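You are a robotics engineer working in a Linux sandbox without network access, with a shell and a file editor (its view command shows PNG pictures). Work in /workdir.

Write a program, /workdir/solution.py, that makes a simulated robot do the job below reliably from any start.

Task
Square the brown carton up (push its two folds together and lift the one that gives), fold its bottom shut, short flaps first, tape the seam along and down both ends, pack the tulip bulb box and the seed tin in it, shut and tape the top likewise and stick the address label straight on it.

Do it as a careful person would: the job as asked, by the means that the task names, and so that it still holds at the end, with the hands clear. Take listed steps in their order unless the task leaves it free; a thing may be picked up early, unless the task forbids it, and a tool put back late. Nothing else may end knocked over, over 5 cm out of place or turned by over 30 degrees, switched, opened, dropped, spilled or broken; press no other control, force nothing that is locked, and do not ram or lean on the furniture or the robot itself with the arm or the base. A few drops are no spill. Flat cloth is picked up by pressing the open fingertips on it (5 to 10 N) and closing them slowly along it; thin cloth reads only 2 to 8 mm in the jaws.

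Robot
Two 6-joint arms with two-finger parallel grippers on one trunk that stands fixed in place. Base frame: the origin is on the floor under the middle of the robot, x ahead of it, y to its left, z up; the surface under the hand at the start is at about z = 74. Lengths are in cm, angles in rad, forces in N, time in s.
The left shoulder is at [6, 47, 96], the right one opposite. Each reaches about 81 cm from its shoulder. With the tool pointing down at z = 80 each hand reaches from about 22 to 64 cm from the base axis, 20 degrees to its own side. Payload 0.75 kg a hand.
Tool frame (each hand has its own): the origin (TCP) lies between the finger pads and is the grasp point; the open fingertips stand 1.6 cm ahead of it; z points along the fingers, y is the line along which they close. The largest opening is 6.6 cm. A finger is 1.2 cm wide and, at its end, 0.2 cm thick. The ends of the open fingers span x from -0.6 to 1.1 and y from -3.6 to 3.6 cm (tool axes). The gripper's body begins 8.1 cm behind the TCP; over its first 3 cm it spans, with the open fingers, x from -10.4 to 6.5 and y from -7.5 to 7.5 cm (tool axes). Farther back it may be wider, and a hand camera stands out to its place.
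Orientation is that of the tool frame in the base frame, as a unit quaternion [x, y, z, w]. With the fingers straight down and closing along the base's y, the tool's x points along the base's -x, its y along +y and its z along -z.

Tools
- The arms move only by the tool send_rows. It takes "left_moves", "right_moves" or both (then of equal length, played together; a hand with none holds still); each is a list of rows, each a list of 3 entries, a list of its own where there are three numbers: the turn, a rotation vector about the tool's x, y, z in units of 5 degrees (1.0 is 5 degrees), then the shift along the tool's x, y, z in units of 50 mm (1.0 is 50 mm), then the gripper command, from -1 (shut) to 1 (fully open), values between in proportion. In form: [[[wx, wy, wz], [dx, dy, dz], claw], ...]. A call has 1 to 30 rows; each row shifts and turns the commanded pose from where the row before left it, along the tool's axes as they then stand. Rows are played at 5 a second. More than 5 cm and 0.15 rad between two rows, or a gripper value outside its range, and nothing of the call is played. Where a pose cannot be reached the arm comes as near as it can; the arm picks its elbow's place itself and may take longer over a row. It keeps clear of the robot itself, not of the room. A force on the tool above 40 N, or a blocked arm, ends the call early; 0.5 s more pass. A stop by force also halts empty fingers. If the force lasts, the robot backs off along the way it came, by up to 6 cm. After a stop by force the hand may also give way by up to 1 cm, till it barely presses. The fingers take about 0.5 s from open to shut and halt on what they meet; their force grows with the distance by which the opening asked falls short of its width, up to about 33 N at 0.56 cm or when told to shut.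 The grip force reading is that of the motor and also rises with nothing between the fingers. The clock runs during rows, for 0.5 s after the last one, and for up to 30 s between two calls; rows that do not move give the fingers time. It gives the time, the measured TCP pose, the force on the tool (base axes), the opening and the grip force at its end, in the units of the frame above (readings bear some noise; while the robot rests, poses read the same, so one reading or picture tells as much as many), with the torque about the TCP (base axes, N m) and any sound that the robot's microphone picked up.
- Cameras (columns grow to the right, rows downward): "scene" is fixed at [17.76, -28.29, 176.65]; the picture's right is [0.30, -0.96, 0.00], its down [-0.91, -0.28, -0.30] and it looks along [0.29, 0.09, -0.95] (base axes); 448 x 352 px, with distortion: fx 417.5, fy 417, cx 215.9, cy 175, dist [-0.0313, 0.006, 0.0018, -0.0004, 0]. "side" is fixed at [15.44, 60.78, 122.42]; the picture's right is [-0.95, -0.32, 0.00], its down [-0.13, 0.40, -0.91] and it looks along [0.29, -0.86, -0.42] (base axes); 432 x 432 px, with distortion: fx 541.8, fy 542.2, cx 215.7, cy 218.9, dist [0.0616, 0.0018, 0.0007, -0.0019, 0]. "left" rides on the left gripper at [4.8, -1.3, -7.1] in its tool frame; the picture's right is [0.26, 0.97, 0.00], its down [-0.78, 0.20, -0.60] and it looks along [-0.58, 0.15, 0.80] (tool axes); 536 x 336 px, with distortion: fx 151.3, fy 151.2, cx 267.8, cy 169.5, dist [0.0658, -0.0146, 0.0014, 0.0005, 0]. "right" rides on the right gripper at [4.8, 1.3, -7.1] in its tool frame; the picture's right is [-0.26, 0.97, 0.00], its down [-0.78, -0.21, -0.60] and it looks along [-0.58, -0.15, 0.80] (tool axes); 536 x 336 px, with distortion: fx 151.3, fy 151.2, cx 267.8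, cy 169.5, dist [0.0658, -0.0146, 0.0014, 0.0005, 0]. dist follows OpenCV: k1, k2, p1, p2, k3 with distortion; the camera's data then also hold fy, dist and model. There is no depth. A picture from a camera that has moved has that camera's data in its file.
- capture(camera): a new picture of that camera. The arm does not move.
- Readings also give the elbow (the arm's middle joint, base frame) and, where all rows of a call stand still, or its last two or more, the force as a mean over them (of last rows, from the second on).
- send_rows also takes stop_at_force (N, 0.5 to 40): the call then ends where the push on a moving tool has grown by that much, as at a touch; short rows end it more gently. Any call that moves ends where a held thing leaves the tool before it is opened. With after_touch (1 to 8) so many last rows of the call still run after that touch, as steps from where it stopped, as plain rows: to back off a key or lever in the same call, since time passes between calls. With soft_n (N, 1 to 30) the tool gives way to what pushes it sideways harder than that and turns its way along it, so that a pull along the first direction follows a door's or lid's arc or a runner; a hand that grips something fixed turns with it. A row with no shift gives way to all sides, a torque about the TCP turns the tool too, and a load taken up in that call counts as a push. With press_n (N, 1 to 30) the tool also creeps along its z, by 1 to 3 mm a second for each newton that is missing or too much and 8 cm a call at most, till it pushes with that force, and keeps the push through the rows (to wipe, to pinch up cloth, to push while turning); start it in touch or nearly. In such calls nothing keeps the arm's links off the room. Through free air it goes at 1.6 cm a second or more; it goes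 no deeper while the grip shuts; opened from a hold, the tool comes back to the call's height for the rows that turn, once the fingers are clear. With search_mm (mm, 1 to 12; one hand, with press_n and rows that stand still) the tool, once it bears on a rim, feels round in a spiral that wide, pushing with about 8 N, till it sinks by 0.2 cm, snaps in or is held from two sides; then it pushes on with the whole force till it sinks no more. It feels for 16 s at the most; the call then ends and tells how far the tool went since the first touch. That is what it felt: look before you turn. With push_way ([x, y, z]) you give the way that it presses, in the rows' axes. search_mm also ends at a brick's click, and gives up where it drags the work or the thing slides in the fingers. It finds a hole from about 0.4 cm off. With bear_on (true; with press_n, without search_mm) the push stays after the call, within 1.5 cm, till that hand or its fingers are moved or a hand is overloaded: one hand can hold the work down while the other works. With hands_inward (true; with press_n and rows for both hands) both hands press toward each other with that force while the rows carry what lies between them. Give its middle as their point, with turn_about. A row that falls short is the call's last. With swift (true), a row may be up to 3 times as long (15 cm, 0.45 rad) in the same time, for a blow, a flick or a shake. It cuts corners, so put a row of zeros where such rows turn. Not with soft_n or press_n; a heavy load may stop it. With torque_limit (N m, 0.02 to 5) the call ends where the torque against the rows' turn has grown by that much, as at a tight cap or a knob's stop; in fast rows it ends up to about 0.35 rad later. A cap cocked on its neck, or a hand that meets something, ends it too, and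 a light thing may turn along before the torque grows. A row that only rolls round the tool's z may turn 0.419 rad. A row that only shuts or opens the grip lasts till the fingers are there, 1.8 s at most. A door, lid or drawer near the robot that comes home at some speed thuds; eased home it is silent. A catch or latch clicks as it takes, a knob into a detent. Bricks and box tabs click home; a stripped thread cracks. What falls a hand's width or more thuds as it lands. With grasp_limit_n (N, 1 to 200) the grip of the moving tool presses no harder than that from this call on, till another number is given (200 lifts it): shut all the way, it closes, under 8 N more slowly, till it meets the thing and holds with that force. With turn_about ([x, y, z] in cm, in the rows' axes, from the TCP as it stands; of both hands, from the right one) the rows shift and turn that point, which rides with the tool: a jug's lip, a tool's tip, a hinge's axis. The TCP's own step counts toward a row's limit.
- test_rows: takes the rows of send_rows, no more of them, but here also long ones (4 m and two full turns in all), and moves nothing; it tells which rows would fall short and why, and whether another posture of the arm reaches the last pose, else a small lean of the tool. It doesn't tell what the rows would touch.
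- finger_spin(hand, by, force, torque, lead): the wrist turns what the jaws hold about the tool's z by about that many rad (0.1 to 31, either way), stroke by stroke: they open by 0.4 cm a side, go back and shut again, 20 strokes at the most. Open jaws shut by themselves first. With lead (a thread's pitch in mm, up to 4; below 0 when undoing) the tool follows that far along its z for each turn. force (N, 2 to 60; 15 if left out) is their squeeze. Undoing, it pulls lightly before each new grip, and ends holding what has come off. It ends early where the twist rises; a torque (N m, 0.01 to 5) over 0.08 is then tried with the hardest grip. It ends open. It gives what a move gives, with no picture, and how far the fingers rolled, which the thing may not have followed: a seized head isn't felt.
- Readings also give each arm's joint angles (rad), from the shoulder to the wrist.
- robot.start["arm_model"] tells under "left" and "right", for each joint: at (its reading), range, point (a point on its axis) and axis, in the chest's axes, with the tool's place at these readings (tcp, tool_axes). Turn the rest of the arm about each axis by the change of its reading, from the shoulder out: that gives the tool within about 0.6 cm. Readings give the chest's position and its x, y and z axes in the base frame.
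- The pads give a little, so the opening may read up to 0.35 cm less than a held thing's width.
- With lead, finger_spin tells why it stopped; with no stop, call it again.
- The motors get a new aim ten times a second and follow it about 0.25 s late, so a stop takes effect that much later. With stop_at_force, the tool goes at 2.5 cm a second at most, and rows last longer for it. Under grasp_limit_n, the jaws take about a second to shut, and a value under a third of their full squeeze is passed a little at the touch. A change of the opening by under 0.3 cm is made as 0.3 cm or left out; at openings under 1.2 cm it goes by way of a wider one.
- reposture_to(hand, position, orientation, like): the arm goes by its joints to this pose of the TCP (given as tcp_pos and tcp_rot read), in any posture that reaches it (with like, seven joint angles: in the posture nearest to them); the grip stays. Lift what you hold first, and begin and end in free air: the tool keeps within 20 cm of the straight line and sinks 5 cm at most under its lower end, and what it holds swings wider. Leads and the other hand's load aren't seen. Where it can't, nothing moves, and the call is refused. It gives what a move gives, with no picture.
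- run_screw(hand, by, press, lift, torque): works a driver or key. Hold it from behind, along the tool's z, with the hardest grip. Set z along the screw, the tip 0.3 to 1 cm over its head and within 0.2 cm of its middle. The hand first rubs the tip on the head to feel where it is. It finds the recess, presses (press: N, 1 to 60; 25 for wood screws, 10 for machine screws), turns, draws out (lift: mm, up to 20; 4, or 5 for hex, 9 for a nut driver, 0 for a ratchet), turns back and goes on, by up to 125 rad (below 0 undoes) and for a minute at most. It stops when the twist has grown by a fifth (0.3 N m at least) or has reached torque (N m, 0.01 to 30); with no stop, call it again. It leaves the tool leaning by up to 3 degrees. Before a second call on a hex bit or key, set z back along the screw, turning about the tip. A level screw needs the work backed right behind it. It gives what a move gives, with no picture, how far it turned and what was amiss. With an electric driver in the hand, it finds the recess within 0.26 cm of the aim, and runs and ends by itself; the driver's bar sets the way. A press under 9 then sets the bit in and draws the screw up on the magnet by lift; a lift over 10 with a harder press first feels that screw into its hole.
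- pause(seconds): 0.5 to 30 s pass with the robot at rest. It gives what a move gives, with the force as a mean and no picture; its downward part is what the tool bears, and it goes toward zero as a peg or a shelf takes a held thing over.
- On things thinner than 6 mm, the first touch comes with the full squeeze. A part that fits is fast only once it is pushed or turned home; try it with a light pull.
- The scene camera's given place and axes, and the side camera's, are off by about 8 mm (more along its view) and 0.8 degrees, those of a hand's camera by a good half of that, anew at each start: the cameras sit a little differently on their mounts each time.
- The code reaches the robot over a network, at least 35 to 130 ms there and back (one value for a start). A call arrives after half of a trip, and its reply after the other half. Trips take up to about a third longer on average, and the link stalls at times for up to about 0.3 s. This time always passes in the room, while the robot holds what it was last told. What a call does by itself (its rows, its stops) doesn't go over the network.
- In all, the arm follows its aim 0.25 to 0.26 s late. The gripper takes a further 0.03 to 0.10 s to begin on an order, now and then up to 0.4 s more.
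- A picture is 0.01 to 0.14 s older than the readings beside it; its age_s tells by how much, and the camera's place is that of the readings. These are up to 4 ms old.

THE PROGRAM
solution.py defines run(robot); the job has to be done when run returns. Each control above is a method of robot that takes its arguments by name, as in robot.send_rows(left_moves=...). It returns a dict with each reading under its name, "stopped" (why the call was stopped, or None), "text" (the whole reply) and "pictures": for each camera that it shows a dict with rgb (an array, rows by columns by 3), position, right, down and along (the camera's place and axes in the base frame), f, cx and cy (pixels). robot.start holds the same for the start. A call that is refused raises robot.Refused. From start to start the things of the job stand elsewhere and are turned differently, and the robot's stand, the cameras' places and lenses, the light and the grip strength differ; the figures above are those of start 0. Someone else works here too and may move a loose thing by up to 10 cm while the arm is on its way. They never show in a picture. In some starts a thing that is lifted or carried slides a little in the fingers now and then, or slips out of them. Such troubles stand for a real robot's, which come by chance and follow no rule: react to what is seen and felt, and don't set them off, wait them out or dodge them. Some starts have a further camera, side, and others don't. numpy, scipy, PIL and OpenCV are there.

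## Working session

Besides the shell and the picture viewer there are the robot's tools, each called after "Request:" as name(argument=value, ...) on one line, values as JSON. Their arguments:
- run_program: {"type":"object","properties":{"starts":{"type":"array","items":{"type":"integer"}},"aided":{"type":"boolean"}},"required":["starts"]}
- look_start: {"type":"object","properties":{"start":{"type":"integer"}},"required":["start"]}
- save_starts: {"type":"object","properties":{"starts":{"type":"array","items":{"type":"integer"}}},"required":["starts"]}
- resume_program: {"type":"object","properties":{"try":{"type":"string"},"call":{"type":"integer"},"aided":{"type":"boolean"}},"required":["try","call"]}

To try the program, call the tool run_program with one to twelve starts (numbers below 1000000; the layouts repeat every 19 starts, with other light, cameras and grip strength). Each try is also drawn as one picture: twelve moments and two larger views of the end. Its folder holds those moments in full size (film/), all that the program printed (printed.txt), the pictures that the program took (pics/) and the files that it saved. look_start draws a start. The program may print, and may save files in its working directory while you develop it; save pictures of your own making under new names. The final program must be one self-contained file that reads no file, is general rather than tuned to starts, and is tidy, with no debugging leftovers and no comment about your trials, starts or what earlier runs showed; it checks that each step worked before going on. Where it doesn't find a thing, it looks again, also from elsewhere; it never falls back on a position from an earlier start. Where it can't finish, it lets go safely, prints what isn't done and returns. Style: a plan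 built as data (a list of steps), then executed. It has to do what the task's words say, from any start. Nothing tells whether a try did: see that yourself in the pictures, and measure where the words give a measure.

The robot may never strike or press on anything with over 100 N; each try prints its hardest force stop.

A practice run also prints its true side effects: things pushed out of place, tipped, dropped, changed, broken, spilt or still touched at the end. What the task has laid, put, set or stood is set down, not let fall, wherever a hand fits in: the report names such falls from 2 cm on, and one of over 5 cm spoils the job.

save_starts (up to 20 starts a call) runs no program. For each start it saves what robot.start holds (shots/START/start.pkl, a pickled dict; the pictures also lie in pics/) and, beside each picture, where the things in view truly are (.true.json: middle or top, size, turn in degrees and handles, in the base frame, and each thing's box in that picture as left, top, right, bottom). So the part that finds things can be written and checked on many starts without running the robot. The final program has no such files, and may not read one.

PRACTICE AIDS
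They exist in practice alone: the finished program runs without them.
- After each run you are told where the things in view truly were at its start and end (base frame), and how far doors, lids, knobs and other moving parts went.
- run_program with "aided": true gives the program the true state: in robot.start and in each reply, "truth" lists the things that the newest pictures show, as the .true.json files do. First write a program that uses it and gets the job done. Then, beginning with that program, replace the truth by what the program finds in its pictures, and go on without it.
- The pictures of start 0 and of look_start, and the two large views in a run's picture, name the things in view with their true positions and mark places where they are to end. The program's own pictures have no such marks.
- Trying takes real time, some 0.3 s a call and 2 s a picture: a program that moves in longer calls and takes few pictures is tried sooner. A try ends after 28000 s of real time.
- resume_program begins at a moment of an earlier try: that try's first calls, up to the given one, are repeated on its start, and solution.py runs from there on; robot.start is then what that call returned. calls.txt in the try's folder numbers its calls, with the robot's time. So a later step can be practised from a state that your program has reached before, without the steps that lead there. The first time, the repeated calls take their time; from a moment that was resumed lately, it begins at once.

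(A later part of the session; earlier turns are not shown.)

Request:
run_program(starts=[116,106,108,112,114,98,103,107,109,100,113,111], aided=true)

```text
start 116: the program ran to its end; ended at 1016 s after 639 calls; force stops 2, the hardest at 41 N; side effects: none; picture: runs/122_start116/film.png
truly, at the start (base frame, cm): brown carton middle [38.5, -20.2, 74.2], turned -79.0 degrees; tulip bulb box middle [35.2, -0.4, 77.5], turned 172.0 degrees; brown carton inside top [34.1, -21.0, 81.8], turned -79.0 degrees; seed tin middle [40.1, 13.6, 77.7], turned 23.0 degrees; address label middle [47.0, 0.7, 81.5], turned -97.0 degrees; brown carton back wall middle [41.3, -34.9, 75.1], turned to 178.0 degrees (shut 90.0, open 0.0); brown carton back bottom flap middle [32.5, -36.6, 75.1], turned to 0.0 degrees (shut 90.0, open 0.0); brown carton left wall middle [38.0, -17.2, 74.8], turned to 2.0 degrees (shut 90.0, open 0.0); brown carton front bottom flap middle [29.8, -21.8, 74.2], turned to 0.0 degrees (shut 90.0, open 0.0); brown carton left bottom flap middle [29.6, -18.8, 74.8], turned to 0.0 degrees (shut 90.0, open 0.0); brown carton right bottom flap middle [33.5, -39.5, 74.4], turned to -0.0 degrees (shut 90.0, open 0.0); brown carton back top flap middle [50.0, -33.3, 75.1], turned to 0.0 degrees (shut 90.0, open 0.0); brown carton left top flap middle [46.3, -15.7, 74.8], turned to 0.0 degrees (shut 90.0, open 0.0); brown carton front top flap middle [47.2, -18.6, 74.2], turned to 0.0 degrees (shut 90.0, open 0.0); label feeder middle [49.6, 0.4, 77.7], turned -97.0 degrees; red tape gun middle [39.4, -52.8, 76.9], turned -2.0 degrees
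truly, at the end (base frame, cm): brown carton middle [37.7, -4.1, 79.2], turned -67.0 degrees; tulip bulb box middle [30.8, -7.2, 78.0], turned -160.0 degrees; brown carton inside top [30.6, -7.1, 74.8], turned -67.0 degrees; seed tin middle [29.3, -1.2, 78.5], turned 142.0 degrees; address label middle [47.0, 0.7, 81.5], turned -97.0 degrees; red tape gun middle [39.7, -52.7, 76.9], turned 0.0 degrees
truly, parts that move: brown carton back wall turns from 90 (shut) to 0 (open) degrees: 178 at the start, 45 to 178 on the way, 91.6 at the end; brown carton back bottom flap turns from 90 (shut) to 0 (open) degrees: 0 at the start, -11.6 to 90.4 on the way, 90 at the end; brown carton left wall turns from 90 (shut) to 0 (open) degrees: 2 at the start, 2 to 135 on the way, 88.4 at the end; brown carton front bottom flap turns from 90 (shut) to 0 (open) degrees: 0 at the start, -8 to 90.3 on the way, 90 at the end; brown carton left bottom flap turns from 90 (shut) to 0 (open) degrees: 0 at the start, 0 to 96.1 on the way, 89.7 at the end; brown carton right bottom flap turns from 90 (shut) to 0 (open) degrees: -0 at the start, -0 to 130 on the way, 89.7 at the end; brown carton back top flap turns from 90 (shut) to 0 (open) degrees: 0 at the start, -2.1 to 2.5 on the way, -1.3 at the end; brown carton left top flap turns from 90 (shut) to 0 (open) degrees: 0 at the start, -4.7 to 92.3 on the way, 43.7 at the end
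Trouble with 'slide the flat carton to where there is room': the flat carton did not come along
Trouble with 'fold the top's far long flap': stopped in row 3 (right hand): the force on the tool passed its limit at 41 N (the readings are from after the stop); the commanded pose is now the measured one
Trouble with letting go: stopped in row 5 (left hand): the force on the tool passed its limit at 40 N (the readings are from after the stop); the commanded pose is now the measured one
Trouble with 'fold the top's far long flap': the left hand fell short
Trouble with 'fold the top's far long flap': the left hand fell short
Trouble with 'fold the top's far long flap': the left hand fell short
GAVE UP at 19

start 106: the program ran to its end; ended at 1307 s after 829 calls; force stops 0; side effects: none; picture: runs/122_start106/film.png
truly, at the start (base frame, cm): brown carton middle [35.0, -27.0, 74.2], turned -90.0 degrees; tulip bulb box middle [38.7, -7.2, 77.5], turned -97.0 degrees; brown carton inside top [30.5, -27.0, 81.8], turned -90.0 degrees; seed tin middle [28.4, -9.9, 77.7], turned 46.0 degrees; address label middle [49.0, -3.5, 81.5], turned -90.0 degrees; brown carton left bottom flap middle [26.5, -24.0, 74.8], turned to 0.0 degrees (shut 90.0, open 0.0); label feeder middle [51.6, -3.5, 77.7], turned -90.0 degrees; brown carton left wall middle [35.0, -24.0, 74.8], turned to 2.0 degrees (shut 90.0, open 0.0); brown carton front bottom flap middle [26.1, -27.0, 74.2], turned to 0.0 degrees (shut 90.0, open 0.0); brown carton left top flap middle [43.5, -24.0, 74.8], turned to 0.0 degrees (shut 90.0, open 0.0); brown carton back bottom flap middle [26.1, -42.0, 75.1], turned to 0.0 degrees (shut 90.0, open 0.0); brown carton back wall middle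 [35.0, -42.0, 75.1], turned to 178.0 degrees (shut 90.0, open 0.0); brown carton right bottom flap middle [26.5, -45.0, 74.4], turned to -0.0 degrees (shut 90.0, open 0.0); brown carton right wall middle [35.0, -45.0, 74.4], turned to 2.0 degrees (shut 90.0, open 0.0); brown carton front top flap middle [43.9, -27.0, 74.2], turned to 0.0 degrees (shut 90.0, open 0.0); brown carton back top flap middle [43.9, -42.0, 75.1], turned to 0.0 degrees (shut 90.0, open 0.0)
truly, at the end (base frame, cm): brown carton middle [43.6, -20.5, 79.2], turned -77.0 degrees; tulip bulb box middle [36.8, -22.2, 78.0], turned 8.0 degrees; brown carton inside top [36.1, -22.2, 74.8], turned -77.0 degrees; seed tin middle [36.4, -16.2, 78.5], turned 144.0 degrees; address label middle [39.4, -21.1, 84.5], turned -167.0 degrees; red tape gun middle [39.9, -65.3, 76.9], turned 8.0 degrees; brown carton right top flap middle [37.6, -29.1, 83.9], turned to 89.9 degrees (shut 90.0, open 0.0); brown carton right wall middle [38.5, -32.8, 79.2], turned to 88.3 degrees (shut 90.0, open 0.0)
truly, parts that move: brown carton left bottom flap turns from 90 (shut) to 0 (open) degrees: 0 at the start, 0 to 107.2 on the way, 89.7 at the end; brown carton left wall turns from 90 (shut) to 0 (open) degrees: 2 at the start, 2 to 135 on the way, 88.3 at the end; brown carton front bottom flap turns from 90 (shut) to 0 (open) degrees: 0 at the start, -0.9 to 90.3 on the way, 90 at the end; brown carton left top flap turns from 90 (shut) to 0 (open) degrees: 0 at the start, -1.5 to 99.7 on the way, 89.9 at the end; brown carton back bottom flap turns from 90 (shut) to 0 (open) degrees: 0 at the start, -10.9 to 90.5 on the way, 90 at the end; brown carton back wall turns from 90 (shut) to 0 (open) degrees: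 178 at the start, 45 to 178 on the way, 91.7 at the end; brown carton right bottom flap turns from 90 (shut) to 0 (open) degrees: -0 at the start, -0 to 132.7 on the way, 89.7 at the end; brown carton right wall turns from 90 (shut) to 0 (open) degrees: 2 at the start, 2 to 135 on the way, 88.3 at the end
Trouble with 'fold the bottom's far long flap': the far flap did not fold
Trouble with 'fold the bottom's far long flap': the far flap did not fold
Trouble with 'pack the seed tin': the seed tin has been moved

start 108: the program ran to its end; ended at 1149 s after 744 calls; force stops 0; side effects: none; picture: runs/122_start108/film.png
truly, at the start (base frame, cm): brown carton middle [30.0, -22.0, 74.2], turned -90.0 degrees; tulip bulb box middle [24.3, -0.1, 77.5], turned -107.0 degrees; brown carton inside top [25.5, -22.0, 81.8], turned -90.0 degrees; seed tin middle [35.9, 10.0, 77.7], turned -171.0 degrees; address label middle [44.0, 1.5, 81.5], turned -90.0 degrees; label feeder middle [46.6, 1.5, 77.7], turned -90.0 degrees; brown carton back top flap middle [38.9, -37.0, 75.1], turned to 0.0 degrees (shut 90.0, open 0.0); brown carton back wall middle [30.0, -37.0, 75.1], turned to 178.0 degrees (shut 90.0, open 0.0); brown carton right wall middle [30.0, -40.0, 74.4], turned to 2.0 degrees (shut 90.0, open 0.0); brown carton front top flap middle [38.9, -22.0, 74.2], turned to 0.0 degrees (shut 90.0, open 0.0); brown carton left top flap middle [38.5, -19.0, 74.8], turned to 0.0 degrees (shut 90.0, open 0.0); leaflet middle [65.9, -33.5, 87.3], turned -90.0 degrees; brown carton left wall middle [30.0, -19.0, 74.8], turned to 2.0 degrees (shut 90.0, open 0.0); brown carton back bottom flap middle [21.1, -37.0, 75.1], turned to 0.0 degrees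 (shut 90.0, open 0.0); brown carton right bottom flap middle [21.5, -40.0, 74.4], turned to -0.0 degrees (shut 90.0, open 0.0); brown carton left bottom flap middle [21.5, -19.0, 74.8], turned to 0.0 degrees (shut 90.0, open 0.0)
truly, at the end (base frame, cm): brown carton middle [38.1, -11.4, 79.2], turned -81.0 degrees; tulip bulb box middle [30.1, -12.7, 78.0], turned 5.0 degrees; brown carton inside top [30.5, -12.6, 74.8], turned -81.0 degrees; seed tin middle [30.8, -6.6, 78.5], turned -79.0 degrees; address label middle [33.8, -12.4, 84.5], turned -169.0 degrees; red tape gun middle [33.1, -60.1, 76.9], turned 12.0 degrees
truly, parts that move: brown carton back top flap turns from 90 (shut) to 0 (open) degrees: 0 at the start, -1.4 to 90.3 on the way, 90.1 at the end; brown carton back wall turns from 90 (shut) to 0 (open) degrees: 178 at the start, 45 to 178 on the way, 91.3 at the end; brown carton right wall turns from 90 (shut) to 0 (open) degrees: 2 at the start, 2 to 135 on the way, 88.7 at the end; brown carton front top flap turns from 90 (shut) to 0 (open) degrees: 0 at the start, 0 to 90.4 on the way, 90.3 at the end; brown carton left top flap turns from 90 (shut) to 0 (open) degrees: 0 at the start, -2.6 to 97.2 on the way, 90 at the end; brown carton left wall turns from 90 (shut) to 0 (open) degrees: 2 at the start, 2 to 135 on the way, 88.7 at the end; brown carton back bottom flap turns from 90 (shut) to 0 (open) degrees: 0 at the start, -15.9 to 90.5 on the way, 90 at the end; brown carton right bottom flap turns from 90 (shut) to 0 (open) degrees: -0 at the start, -0 to 130.9 on the way, 89.7 at the end
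Trouble with 'slide the flat carton to where there is room': the flat carton did not come along

start 112: the program ran to its end; ended at 1180 s after 797 calls; force stops 0; side effects: none; picture: runs/122_start112/film.png
truly, at the start (base frame, cm): brown carton middle [30.2, -12.2, 74.2], turned -66.0 degrees; tulip bulb box middle [31.0, 6.0, 77.5], turned 15.0 degrees; brown carton inside top [26.1, -14.0, 81.8], turned -66.0 degrees; seed tin middle [22.3, 15.3, 77.7], turned -105.0 degrees; address label middle [36.1, 19.0, 81.5], turned -54.0 degrees; label feeder middle [38.2, 20.5, 77.7], turned -54.0 degrees; brown carton left wall middle [28.9, -9.5, 74.8], turned to 2.0 degrees (shut 90.0, open 0.0); brown carton back wall middle [36.2, -25.9, 75.1], turned to 178.0 degrees (shut 90.0, open 0.0); brown carton left bottom flap middle [21.2, -12.9, 74.8], turned to 0.0 degrees (shut 90.0, open 0.0); brown carton front bottom flap middle [22.0, -15.8, 74.2], turned to 0.0 degrees (shut 90.0, open 0.0); brown carton left top flap middle [36.7, -6.0, 74.8], turned to 0.0 degrees (shut 90.0, open 0.0); brown carton back bottom flap middle [28.1, -29.5, 75.1], turned to 0.0 degrees (shut 90.0, open 0.0); brown carton front top flap middle [38.3, -8.6, 74.2], turned to 0.0 degrees (shut 90.0, open 0.0); brown carton back top flap middle [44.4, -22.3, 75.1], turned to 0.0 degrees (shut 90.0, open 0.0); brown carton right wall middle [37.5, -28.7, 74.4], turned to 2.0 degrees (shut 90.0, open 0.0); brown carton right bottom flap middle [29.7, -32.1, 74.4], turned to -0.0 degrees (shut 90.0, open 0.0)
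truly, at the end (base frame, cm): brown carton middle [42.8, -8.3, 79.2], turned -74.0 degrees; tulip bulb box middle [35.2, -10.7, 77.8], turned 14.0 degrees; brown carton inside top [35.4, -10.4, 74.8], turned -74.0 degrees; seed tin middle [34.7, -4.8, 78.5], turned -30.0 degrees; address label middle [38.6, -9.5, 84.5], turned -164.0 degrees; red tape gun middle [37.4, -53.2, 76.9], turned 12.0 degrees; label feeder middle [38.2, 20.5, 77.7], turned -54.0 degrees
truly, parts that move: brown carton left wall turns from 90 (shut) to 0 (open) degrees: 2 at the start, 2 to 135 on the way, 88.3 at the end; brown carton back wall turns from 90 (shut) to 0 (open) degrees: 178 at the start, 45 to 178 on the way, 91.7 at the end; brown carton left bottom flap turns from 90 (shut) to 0 (open) degrees: 0 at the start, 0 to 110.9 on the way, 89.7 at the end; brown carton front bottom flap turns from 90 (shut) to 0 (open) degrees: 0 at the start, -1.9 to 90.3 on the way, 90 at the end; brown carton left top flap turns from 90 (shut) to 0 (open) degrees: 0 at the start, -2.5 to 100 on the way, 89.9 at the end; brown carton back bottom flap turns from 90 (shut) to 0 (open) degrees: 0 at the start, -7.7 to 90.3 on the way, 90 at the end; brown carton front top flap turns from 90 (shut) to 0 (open) degrees: 0 at the start, -0.3 to 90.3 on the way, 90.3 at the end; brown carton back top flap turns from 90 (shut) to 0 (open) degrees: 0 at the start, -1.7 to 90.3 on the way, 90.2 at the end
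Trouble with 'slide the flat carton to where there is room': the flat carton did not come along
Trouble with 'fold the bottom's far long flap': the far flap did not fold

start 114: the program ran to its end; ended at 1213 s after 800 calls; force stops 0; side effects: none; picture: runs/122_start114/film.png
truly, at the start (base frame, cm): brown carton middle [43.0, -22.6, 74.2], turned -95.0 degrees; tulip bulb box middle [40.0, 0.1, 77.5], turned 1.0 degrees; brown carton inside top [38.6, -22.2, 81.8], turned -95.0 degrees; seed tin middle [44.1, 11.4, 77.7], turned -57.0 degrees; address label middle [60.1, -1.1, 81.5], turned -90.0 degrees; brown carton left bottom flap middle [34.8, -18.9, 74.8], turned to 0.0 degrees (shut 90.0, open 0.0); brown carton left wall middle [43.3, -19.6, 74.8], turned to 2.0 degrees (shut 90.0, open 0.0); label feeder middle [62.7, -1.1, 77.7], turned -90.0 degrees; brown carton back wall middle [41.8, -37.5, 75.1], turned to 178.0 degrees (shut 90.0, open 0.0); brown carton back bottom flap middle [33.0, -36.8, 75.1], turned to 0.0 degrees (shut 90.0, open 0.0); brown carton front bottom flap middle [34.2, -21.8, 74.2], turned to 0.0 degrees (shut 90.0, open 0.0); brown carton right wall middle [41.6, -40.5, 74.4], turned to 2.0 degrees (shut 90.0, open 0.0); brown carton right bottom flap middle [33.1, -39.8, 74.4], turned to -0.0 degrees (shut 90.0, open 0.0); brown carton back top flap middle [50.7, -38.2, 75.1], turned to 0.0 degrees (shut 90.0, open 0.0); brown carton left top flap middle [51.7, -20.2, 74.8], turned to 0.0 degrees (shut 90.0, open 0.0); brown carton front top flap middle [51.9, -23.3, 74.2], turned to 0.0 degrees (shut 90.0, open 0.0)
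truly, at the end (base frame, cm): brown carton middle [51.5, -16.8, 79.2], turned -63.0 degrees; tulip bulb box middle [44.9, -20.3, 77.8], turned 24.0 degrees; brown carton inside top [44.7, -20.3, 74.8], turned -63.0 degrees; seed tin middle [43.3, -14.9, 78.5], turned 56.0 degrees; address label middle [47.5, -18.5, 84.5], turned -153.0 degrees
truly, parts that move: brown carton left bottom flap turns from 90 (shut) to 0 (open) degrees: 0 at the start, 0 to 98.9 on the way, 89.7 at the end; brown carton left wall turns from 90 (shut) to 0 (open) degrees: 2 at the start, 2 to 135 on the way, 89.2 at the end; brown carton back wall turns from 90 (shut) to 0 (open) degrees: 178 at the start, 45 to 178 on the way, 90.8 at the end; brown carton back bottom flap turns from 90 (shut) to 0 (open) degrees: 0 at the start, -6.3 to 90.4 on the way, 90 at the end; brown carton front bottom flap turns from 90 (shut) to 0 (open) degrees: 0 at the start, 0 to 90.3 on the way, 90 at the end; brown carton right wall turns from 90 (shut) to 0 (open) degrees: 2 at the start, 2 to 135 on the way, 89.2 at the end; brown carton right bottom flap turns from 90 (shut) to 0 (open) degrees: -0 at the start, -0 to 130.1 on the way, 89.7 at the end; brown carton back top flap turns from 90 (shut) to 0 (open) degrees: 0 at the start, -0.2 to 90.3 on the way, 90.2 at the end
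Trouble with 'take the tape gun': stopped in row 16 (right hand): the held thing left the tool; the commanded pose is now the measured one
Trouble with 'take the tape gun': stopped in row 11 (right hand): the held thing left the tool; the commanded pose is now the measured one

start 98: the program ran to its end; ended at 1078 s after 734 calls; force stops 0; side effects: none; picture: runs/122_start98/film.png
truly, at the start (base frame, cm): tulip bulb box middle [36.4, 3.7, 77.5], turned 53.0 degrees; brown carton inside top [44.4, -15.0, 81.8], turned -101.0 degrees; seed tin middle [31.9, 22.2, 77.7], turned -168.0 degrees; address label middle [52.2, 4.2, 81.5], turned -99.0 degrees; brown carton back bottom flap middle [37.1, -28.8, 75.1], turned to 0.0 degrees (shut 90.0, open 0.0); brown carton front bottom flap middle [40.0, -14.1, 74.2], turned to 0.0 degrees (shut 90.0, open 0.0); brown carton right bottom flap middle [36.9, -31.9, 74.4], turned to -0.0 degrees (shut 90.0, open 0.0); brown carton left bottom flap middle [41.0, -11.3, 74.8], turned to 0.0 degrees (shut 90.0, open 0.0); brown carton back wall middle [45.8, -30.6, 75.1], turned to 178.0 degrees (shut 90.0, open 0.0); brown carton right wall middle [45.2, -33.5, 74.4], turned to 2.0 degrees (shut 90.0, open 0.0); brown carton left wall middle [49.3, -12.9, 74.8], turned to 2.0 degrees (shut 90.0, open 0.0); brown carton back top flap middle [54.5, -32.3, 75.1], turned to 0.0 degrees (shut 90.0, open 0.0); brown carton front top flap middle [57.5, -17.6, 74.2], turned to 0.0 degrees (shut 90.0, open 0.0); brown carton left top flap middle [57.7, -14.6, 74.8], turned to 0.0 degrees (shut 90.0, open 0.0); red tape gun middle [43.9, -51.2, 76.9], turned 16.0 degrees; label feeder middle [54.7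, 3.8, 77.7], turned -99.0 degrees
truly, at the end (base frame, cm): brown carton middle [45.7, -7.0, 79.2], turned -63.0 degrees; tulip bulb box middle [39.1, -10.5, 77.8], turned 25.0 degrees; brown carton inside top [38.9, -10.4, 74.8], turned -63.0 degrees; seed tin middle [37.4, -4.9, 78.5], turned -42.0 degrees; address label middle [42.0, -9.1, 84.5], turned -153.0 degrees; red tape gun middle [43.9, -51.3, 76.9], turned 15.0 degrees
truly, parts that move: brown carton back bottom flap turns from 90 (shut) to 0 (open) degrees: 0 at the start, -6.6 to 90.5 on the way, 90 at the end; brown carton front bottom flap turns from 90 (shut) to 0 (open) degrees: 0 at the start, 0 to 90.3 on the way, 90 at the end; brown carton right bottom flap turns from 90 (shut) to 0 (open) degrees: -0 at the start, -0 to 133 on the way, 89.7 at the end; brown carton left bottom flap turns from 90 (shut) to 0 (open) degrees: 0 at the start, 0 to 97 on the way, 89.7 at the end; brown carton back wall turns from 90 (shut) to 0 (open) degrees: 178 at the start, 45 to 178 on the way, 91.8 at the end; brown carton right wall turns from 90 (shut) to 0 (open) degrees: 2 at the start, 2 to 135 on the way, 88.2 at the end; brown carton left wall turns from 90 (shut) to 0 (open) degrees: 2 at the start, 2 to 135 on the way, 88.2 at the end; brown carton back top flap turns from 90 (shut) to 0 (open) degrees: 0 at the start, -0.6 to 90.3 on the way, 90.2 at the end
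Trouble with 'slide the flat carton to where there is room': the flat carton did not come along
Trouble with 'pack the seed tin': the seed tin has been moved

start 103: the program ran to its end; ended at 1076 s after 693 calls; force stops 0; side effects: none; picture: runs/122_start103/film.png
truly, at the start (base frame, cm): brown carton middle [38.8, -20.0, 74.2], turned -81.0 degrees; tulip bulb box middle [27.4, 3.6, 77.5], turned -33.0 degrees; brown carton inside top [34.4, -20.7, 81.8], turned -81.0 degrees; seed tin middle [31.5, 17.3, 77.7], turned -39.0 degrees; address label middle [48.3, 6.1, 81.5], turned -85.0 degrees; label feeder middle [50.9, 6.3, 77.7], turned -85.0 degrees; brown carton back wall middle [41.1, -34.9, 75.1], turned to 178.0 degrees (shut 90.0, open 0.0); brown carton left wall middle [38.4, -17.1, 74.8], turned to 2.0 degrees (shut 90.0, open 0.0); brown carton back bottom flap middle [32.3, -36.2, 75.1], turned to 0.0 degrees (shut 90.0, open 0.0); brown carton left bottom flap middle [30.0, -18.3, 74.8], turned to 0.0 degrees (shut 90.0, open 0.0); brown carton right wall middle [41.5, -37.9, 74.4], turned to 2.0 degrees (shut 90.0, open 0.0); brown carton left top flap middle [46.8, -15.8, 74.8], turned to 0.0 degrees (shut 90.0, open 0.0); brown carton back top flap middle [49.9, -33.5, 75.1], turned to 0.0 degrees (shut 90.0, open 0.0); brown carton right bottom flap middle [33.1, -39.1, 74.4], turned to -0.0 degrees (shut 90.0, open 0.0); brown carton front bottom flap middle [30.1, -21.4, 74.2], turned to 0.0 degrees (shut 90.0, open 0.0); brown carton right top flap middle [49.9, -36.6, 74.4], turned to -0.0 degrees (shut 90.0, open 0.0)
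truly, at the end (base frame, cm): brown carton middle [42.2, -8.4, 79.2], turned -70.0 degrees; tulip bulb box middle [34.3, -11.6, 78.0], turned 16.0 degrees; brown carton inside top [35.0, -11.1, 74.8], turned -70.0 degrees; seed tin middle [34.0, -5.9, 78.5], turned 66.0 degrees; address label middle [37.9, -10.0, 84.5], turned -159.0 degrees; red tape gun middle [38.0, -54.6, 76.9], turned 0.0 degrees
truly, parts that move: brown carton back wall turns from 90 (shut) to 0 (open) degrees: 178 at the start, 45 to 178 on the way, 91.5 at the end; brown carton left wall turns from 90 (shut) to 0 (open) degrees: 2 at the start, 2 to 135 on the way, 88.5 at the end; brown carton back bottom flap turns from 90 (shut) to 0 (open) degrees: 0 at the start, -7.1 to 90.5 on the way, 90 at the end; brown carton left bottom flap turns from 90 (shut) to 0 (open) degrees: 0 at the start, 0 to 97.3 on the way, 89.7 at the end; brown carton right wall turns from 90 (shut) to 0 (open) degrees: 2 at the start, 2 to 135 on the way, 88.5 at the end; brown carton left top flap turns from 90 (shut) to 0 (open) degrees: 0 at the start, -4.7 to 99.1 on the way, 89.9 at the end; brown carton back top flap turns from 90 (shut) to 0 (open) degrees: 0 at the start, -0.5 to 90.3 on the way, 90.2 at the end; brown carton right bottom flap turns from 90 (shut) to 0 (open) degrees: -0 at the start, -0 to 132 on the way, 89.7 at the end

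start 107: the program ran to its end; ended at 1194 s after 771 calls; force stops 0; side effects: none; picture: runs/122_start107/film.png
truly, at the start (base frame, cm): brown carton middle [45.9, -5.9, 74.2], turned -100.0 degrees; tulip bulb box middle [26.7, 6.6, 77.5], turned -68.0 degrees; brown carton inside top [41.6, -5.1, 81.8], turned -100.0 degrees; seed tin middle [24.9, 21.4, 77.7], turned -17.0 degrees; address label middle [45.7, 14.2, 81.5], turned -67.0 degrees; label feeder middle [48.0, 15.3, 77.7], turned -67.0 degrees; brown carton left bottom flap middle [38.1, -1.5, 74.8], turned to 0.0 degrees (shut 90.0, open 0.0); brown carton back bottom flap middle [34.6, -19.2, 75.1], turned to 0.0 degrees (shut 90.0, open 0.0); brown carton left wall middle [46.5, -2.9, 74.8], turned to 2.0 degrees (shut 90.0, open 0.0); brown carton front bottom flap middle [37.2, -4.4, 74.2], turned to 0.0 degrees (shut 90.0, open 0.0); brown carton right bottom flap middle [34.5, -22.2, 74.4], turned to -0.0 degrees (shut 90.0, open 0.0); brown carton back wall middle [43.4, -20.7, 75.1], turned to 178.0 degrees (shut 90.0, open 0.0); brown carton right wall middle [42.9, -23.7, 74.4], turned to 2.0 degrees (shut 90.0, open 0.0); brown carton left top flap middle [54.8, -4.4, 74.8], turned to 0.0 degrees (shut 90.0, open 0.0); brown carton back top flap middle [52.1, -22.2, 75.1], turned to 0.0 degrees (shut 90.0, open 0.0); brown carton front top flap middle [54.7, -7.4, 74.2], turned to 0.0 degrees (shut 90.0, open 0.0)
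truly, at the end (base frame, cm): brown carton middle [43.4, -8.6, 79.2], turned -68.0 degrees; tulip bulb box middle [36.3, -11.6, 78.0], turned 19.0 degrees; brown carton inside top [36.3, -11.5, 74.8], turned -68.0 degrees; seed tin middle [35.2, -5.5, 78.5], turned 58.0 degrees; address label middle [39.9, -10.1, 84.5], turned -157.0 degrees; red tape gun middle [42.8, -58.4, 76.9], turned 18.0 degrees
truly, parts that move: brown carton left bottom flap turns from 90 (shut) to 0 (open) degrees: 0 at the start, 0 to 109.8 on the way, 89.7 at the end; brown carton back bottom flap turns from 90 (shut) to 0 (open) degrees: 0 at the start, -11.5 to 90.3 on the way, 90 at the end; brown carton left wall turns from 90 (shut) to 0 (open) degrees: 2 at the start, 2 to 135 on the way, 88.7 at the end; brown carton front bottom flap turns from 90 (shut) to 0 (open) degrees: 0 at the start, -1.4 to 90.3 on the way, 90 at the end; brown carton right bottom flap turns from 90 (shut) to 0 (open) degrees: -0 at the start, -0 to 135.3 on the way, 89.7 at the end; brown carton back wall turns from 90 (shut) to 0 (open) degrees: 178 at the start, 45 to 178 on the way, 91.3 at the end; brown carton right wall turns from 90 (shut) to 0 (open) degrees: 2 at the start, 2 to 135 on the way, 88.7 at the end; brown carton left top flap turns from 90 (shut) to 0 (open) degrees: 0 at the start, -4.2 to 95.2 on the way, 89.9 at the end
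Trouble with 'fold the bottom's far long flap': the far flap did not fold

start 109: the program ran to its end; ended at 1297 s after 857 calls; force stops 0; side effects: none; picture: runs/122_start109/film.png
truly, at the start (base frame, cm): brown carton middle [37.4, -27.1, 74.2], turned -61.0 degrees; tulip bulb box middle [37.4, -5.9, 77.5], turned 174.0 degrees; brown carton inside top [33.4, -29.3, 81.8], turned -61.0 degrees; seed tin middle [35.1, 8.0, 77.7], turned -84.0 degrees; address label middle [53.0, -3.2, 81.5], turned -120.0 degrees; brown carton back wall middle [44.6, -40.3, 75.1], turned to 178.0 degrees (shut 90.0, open 0.0); brown carton back bottom flap middle [36.8, -44.6, 75.1], turned to 0.0 degrees (shut 90.0, open 0.0); brown carton right wall middle [46.0, -42.9, 74.4], turned to 2.0 degrees (shut 90.0, open 0.0); brown carton right bottom flap middle [38.6, -47.0, 74.4], turned to -0.0 degrees (shut 90.0, open 0.0); brown carton left wall middle [35.9, -24.5, 74.8], turned to 2.0 degrees (shut 90.0, open 0.0); brown carton front bottom flap middle [29.6, -31.4, 74.2], turned to 0.0 degrees (shut 90.0, open 0.0); brown carton left bottom flap middle [28.5, -28.6, 74.8], turned to 0.0 degrees (shut 90.0, open 0.0); brown carton back top flap middle [52.4, -36.0, 75.1], turned to 0.0 degrees (shut 90.0, open 0.0); label feeder middle [55.2, -4.5, 77.7], turned -120.0 degrees; brown carton left top flap middle [43.4, -20.4, 74.8], turned to 0.0 degrees (shut 90.0, open 0.0); brown carton front top flap middle [45.1, -22.9, 74.2], turned to 0.0 degrees (shut 90.0, open 0.0)
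truly, at the end (base frame, cm): brown carton middle [41.7, -8.4, 79.2], turned -67.0 degrees; tulip bulb box middle [34.5, -11.5, 78.0], turned -163.0 degrees; brown carton inside top [34.6, -11.4, 74.8], turned -67.0 degrees; seed tin middle [33.7, -5.7, 78.5], turned 80.0 degrees; address label middle [37.6, -9.9, 84.5], turned -157.0 degrees; red tape gun middle [40.7, -66.3, 76.9], turned 33.0 degrees
truly, parts that move: brown carton back wall turns from 90 (shut) to 0 (open) degrees: 178 at the start, 45 to 178 on the way, 91.2 at the end; brown carton back bottom flap turns from 90 (shut) to 0 (open) degrees: 0 at the start, -8 to 90.3 on the way, 90 at the end; brown carton right wall turns from 90 (shut) to 0 (open) degrees: 2 at the start, 2 to 135 on the way, 88.8 at the end; brown carton right bottom flap turns from 90 (shut) to 0 (open) degrees: -0 at the start, -0 to 139.8 on the way, 89.7 at the end; brown carton left wall turns from 90 (shut) to 0 (open) degrees: 2 at the start, 2 to 135 on the way, 88.8 at the end; brown carton front bottom flap turns from 90 (shut) to 0 (open) degrees: 0 at the start, 0 to 90.3 on the way, 90 at the end; brown carton left bottom flap turns from 90 (shut) to 0 (open) degrees: 0 at the start, 0 to 104.6 on the way, 89.7 at the end; brown carton back top flap turns from 90 (shut) to 0 (open) degrees: 0 at the start, -2.4 to 90.3 on the way, 90.2 at the end
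Trouble with 'slide the flat carton to where there is room': the flat carton did not come along
Trouble with 'fold the bottom's far long flap': the far flap did not fold
Trouble with 'fold the bottom's far long flap': the far flap did not fold

start 100: the program ran to its end; ended at 1120 s after 738 calls; force stops 0; side effects: none; picture: runs/122_start100/film.png
truly, at the start (base frame, cm): brown carton middle [38.9, -20.7, 74.2], turned -83.0 degrees; tulip bulb box middle [37.7, 1.1, 77.5], turned -22.0 degrees; brown carton inside top [34.4, -21.3, 81.8], turned -83.0 degrees; seed tin middle [34.9, 12.7, 77.7], turned 31.0 degrees; address label middle [59.1, 3.6, 81.5], turned -65.0 degrees; brown carton left wall middle [38.5, -17.8, 74.8], turned to 2.0 degrees (shut 90.0, open 0.0); brown carton left bottom flap middle [30.1, -18.7, 74.8], turned to 0.0 degrees (shut 90.0, open 0.0); brown carton front bottom flap middle [30.1, -21.8, 74.2], turned to 0.0 degrees (shut 90.0, open 0.0); brown carton left top flap middle [47.0, -16.8, 74.8], turned to 0.0 degrees (shut 90.0, open 0.0); brown carton back wall middle [40.6, -35.6, 75.1], turned to 178.0 degrees (shut 90.0, open 0.0); brown carton front top flap middle [47.7, -19.7, 74.2], turned to 0.0 degrees (shut 90.0, open 0.0); brown carton back bottom flap middle [31.8, -36.7, 75.1], turned to 0.0 degrees (shut 90.0, open 0.0); label feeder middle [61.5, 4.7, 77.7], turned -65.0 degrees; brown carton right wall middle [41.0, -38.6, 74.4], turned to 2.0 degrees (shut 90.0, open 0.0); brown carton back top flap middle [49.5, -34.6, 75.1], turned to 0.0 degrees (shut 90.0, open 0.0); brown carton right bottom flap middle [32.5, -39.6, 74.4], turned to -0.0 degrees (shut 90.0, open 0.0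)
truly, at the end (base frame, cm): brown carton middle [48.3, -17.5, 79.2], turned -69.0 degrees; tulip bulb box middle [41.2, -20.2, 77.8], turned 19.0 degrees; brown carton inside top [41.1, -20.2, 74.8], turned -69.0 degrees; seed tin middle [40.5, -14.7, 78.5], turned 131.0 degrees; address label middle [44.4, -19.0, 84.5], turned -159.0 degrees; red tape gun middle [43.4, -56.0, 76.9], turned 11.0 degrees
truly, parts that move: brown carton left wall turns from 90 (shut) to 0 (open) degrees: 2 at the start, 2 to 135 on the way, 89 at the end; brown carton left bottom flap turns from 90 (shut) to 0 (open) degrees: 0 at the start, 0 to 96.6 on the way, 89.7 at the end; brown carton front bottom flap turns from 90 (shut) to 0 (open) degrees: 0 at the start, 0 to 90.3 on the way, 90 at the end; brown carton left top flap turns from 90 (shut) to 0 (open) degrees: 0 at the start, -3 to 94.9 on the way, 89.9 at the end; brown carton back wall turns from 90 (shut) to 0 (open) degrees: 178 at the start, 45 to 178 on the way, 91 at the end; brown carton front top flap turns from 90 (shut) to 0 (open) degrees: 0 at the start, 0 to 90.3 on the way, 90.2 at the end; brown carton back bottom flap turns from 90 (shut) to 0 (open) degrees: 0 at the start, -6.7 to 90.4 on the way, 90 at the end; brown carton right wall turns from 90 (shut) to 0 (open) degrees: 2 at the start, 2 to 135 on the way, 89 at the end

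start 113: the program ran to its end; ended at 1112 s after 743 calls; force stops 0; side effects: none; picture: runs/122_start113/film.png
truly, at the start (base frame, cm): tulip bulb box middle [32.2, 11.3, 77.5], turned 59.0 degrees; brown carton inside top [41.2, -13.7, 81.8], turned -91.0 degrees; seed tin middle [40.0, 24.0, 77.7], turned -132.0 degrees; address label middle [56.7, 6.3, 81.5], turned -70.0 degrees; brown carton left bottom flap middle [37.2, -10.6, 74.8], turned to 0.0 degrees (shut 90.0, open 0.0); brown carton front bottom flap middle [36.7, -13.6, 74.2], turned to 0.0 degrees (shut 90.0, open 0.0); brown carton back bottom flap middle [36.4, -28.6, 75.1], turned to 0.0 degrees (shut 90.0, open 0.0); label feeder middle [59.2, 7.2, 77.7], turned -70.0 degrees; brown carton left wall middle [45.7, -10.8, 74.8], turned to 2.0 degrees (shut 90.0, open 0.0); brown carton right bottom flap middle [36.8, -31.6, 74.4], turned to -0.0 degrees (shut 90.0, open 0.0); brown carton back wall middle [45.3, -28.8, 75.1], turned to 178.0 degrees (shut 90.0, open 0.0); brown carton right wall middle [45.2, -31.8, 74.4], turned to 2.0 degrees (shut 90.0, open 0.0); brown carton left top flap middle [54.2, -11.0, 74.8], turned to 0.0 degrees (shut 90.0, open 0.0); brown carton front top flap middle [54.5, -14.0, 74.2], turned to 0.0 degrees (shut 90.0, open 0.0); brown carton back top flap middle [54.2, -29.0, 75.1], turned to 0.0 degrees (shut 90.0, open 0.0)
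truly, at the end (base frame, cm): brown carton middle [50.1, -12.3, 79.2], turned -60.0 degrees; tulip bulb box middle [43.8, -15.8, 77.8], turned 27.0 degrees; brown carton inside top [43.4, -16.2, 74.8], turned -60.0 degrees; seed tin middle [41.7, -10.3, 78.5], turned -16.0 degrees; address label middle [45.9, -14.3, 84.5], turned -151.0 degrees
truly, parts that move: brown carton left bottom flap turns from 90 (shut) to 0 (open) degrees: 0 at the start, 0 to 97.6 on the way, 89.7 at the end; brown carton front bottom flap turns from 90 (shut) to 0 (open) degrees: 0 at the start, 0 to 90.3 on the way, 90 at the end; brown carton back bottom flap turns from 90 (shut) to 0 (open) degrees: 0 at the start, -6.1 to 90.3 on the way, 90 at the end; brown carton left wall turns from 90 (shut) to 0 (open) degrees: 2 at the start, 2 to 135 on the way, 89.9 at the end; brown carton right bottom flap turns from 90 (shut) to 0 (open) degrees: -0 at the start, -0 to 128.4 on the way, 89.7 at the end; brown carton back wall turns from 90 (shut) to 0 (open) degrees: 178 at the start, 45 to 178 on the way, 90.1 at the end; brown carton right wall turns from 90 (shut) to 0 (open) degrees: 2 at the start, 2 to 135 on the way, 89.9 at the end; brown carton left top flap turns from 90 (shut) to 0 (open) degrees: 0 at the start, -1.4 to 98.2 on the way, 89.9 at the end
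Trouble with 'take the tape gun': stopped in row 13 (right hand): the held thing left the tool; the commanded pose is now the measured one
Trouble with 'pack the tulip bulb box': the tulip bulb box has been moved

start 111: the program ran to its end; ended at 1064 s after 709 calls; force stops 0; side effects: none; picture: runs/122_start111/film.png
truly, at the start (base frame, cm): tulip bulb box middle [45.8, 0.5, 77.5], turned 91.0 degrees; brown carton inside top [40.5, -17.0, 81.8], turned -90.0 degrees; seed tin middle [51.2, 18.5, 77.7], turned 121.0 degrees; address label middle [59.0, 6.5, 81.5], turned -90.0 degrees; brown carton back bottom flap middle [36.1, -32.0, 75.1], turned to 0.0 degrees (shut 90.0, open 0.0); brown carton back wall middle [45.0, -32.0, 75.1], turned to 178.0 degrees (shut 90.0, open 0.0); brown carton right bottom flap middle [36.5, -35.0, 74.4], turned to -0.0 degrees (shut 90.0, open 0.0); brown carton right wall middle [45.0, -35.0, 74.4], turned to 2.0 degrees (shut 90.0, open 0.0); brown carton front bottom flap middle [36.1, -17.0, 74.2], turned to 0.0 degrees (shut 90.0, open 0.0); brown carton left bottom flap middle [36.5, -14.0, 74.8], turned to 0.0 degrees (shut 90.0, open 0.0); brown carton left wall middle [45.0, -14.0, 74.8], turned to 2.0 degrees (shut 90.0, open 0.0); brown carton back top flap middle [53.9, -32.0, 75.1], turned to 0.0 degrees (shut 90.0, open 0.0); brown carton right top flap middle [53.5, -35.0, 74.4], turned to -0.0 degrees (shut 90.0, open 0.0); brown carton front top flap middle [53.9, -17.0, 74.2], turned to 0.0 degrees (shut 90.0, open 0.0); brown carton left top flap middle [53.5, -14.0, 74.8], turned to 0.0 degrees (shut 90.0, open 0.0); red tape gun middle [48.9, -55.1, 76.9], turned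 10.0 degrees
truly, at the end (base frame, cm): brown carton middle [47.8, -12.8, 79.2], turned -85.0 degrees; tulip bulb box middle [40.3, -13.7, 77.8], turned -175.0 degrees; brown carton inside top [40.1, -13.6, 74.8], turned -85.0 degrees; seed tin middle [40.7, -8.1, 78.5], turned -151.0 degrees; address label middle [44.0, -13.0, 84.5], turned -174.0 degrees
truly, parts that move: brown carton back bottom flap turns from 90 (shut) to 0 (open) degrees: 0 at the start, -6.6 to 90.5 on the way, 90 at the end; brown carton back wall turns from 90 (shut) to 0 (open) degrees: 178 at the start, 45 to 178 on the way, 91.9 at the end; brown carton right bottom flap turns from 90 (shut) to 0 (open) degrees: -0 at the start, -0 to 133.3 on the way, 89.7 at the end; brown carton right wall turns from 90 (shut) to 0 (open) degrees: 2 at the start, 2 to 135 on the way, 88.1 at the end; brown carton front bottom flap turns from 90 (shut) to 0 (open) degrees: 0 at the start, 0 to 90.3 on the way, 90 at the end; brown carton left bottom flap turns from 90 (shut) to 0 (open) degrees: 0 at the start, 0 to 95.3 on the way, 89.7 at the end; brown carton left wall turns from 90 (shut) to 0 (open) degrees: 2 at the start, 2 to 135 on the way, 88.1 at the end; brown carton back top flap turns from 90 (shut) to 0 (open) degrees: 0 at the start, -0.8 to 90.3 on the way, 90.1 at the end
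```

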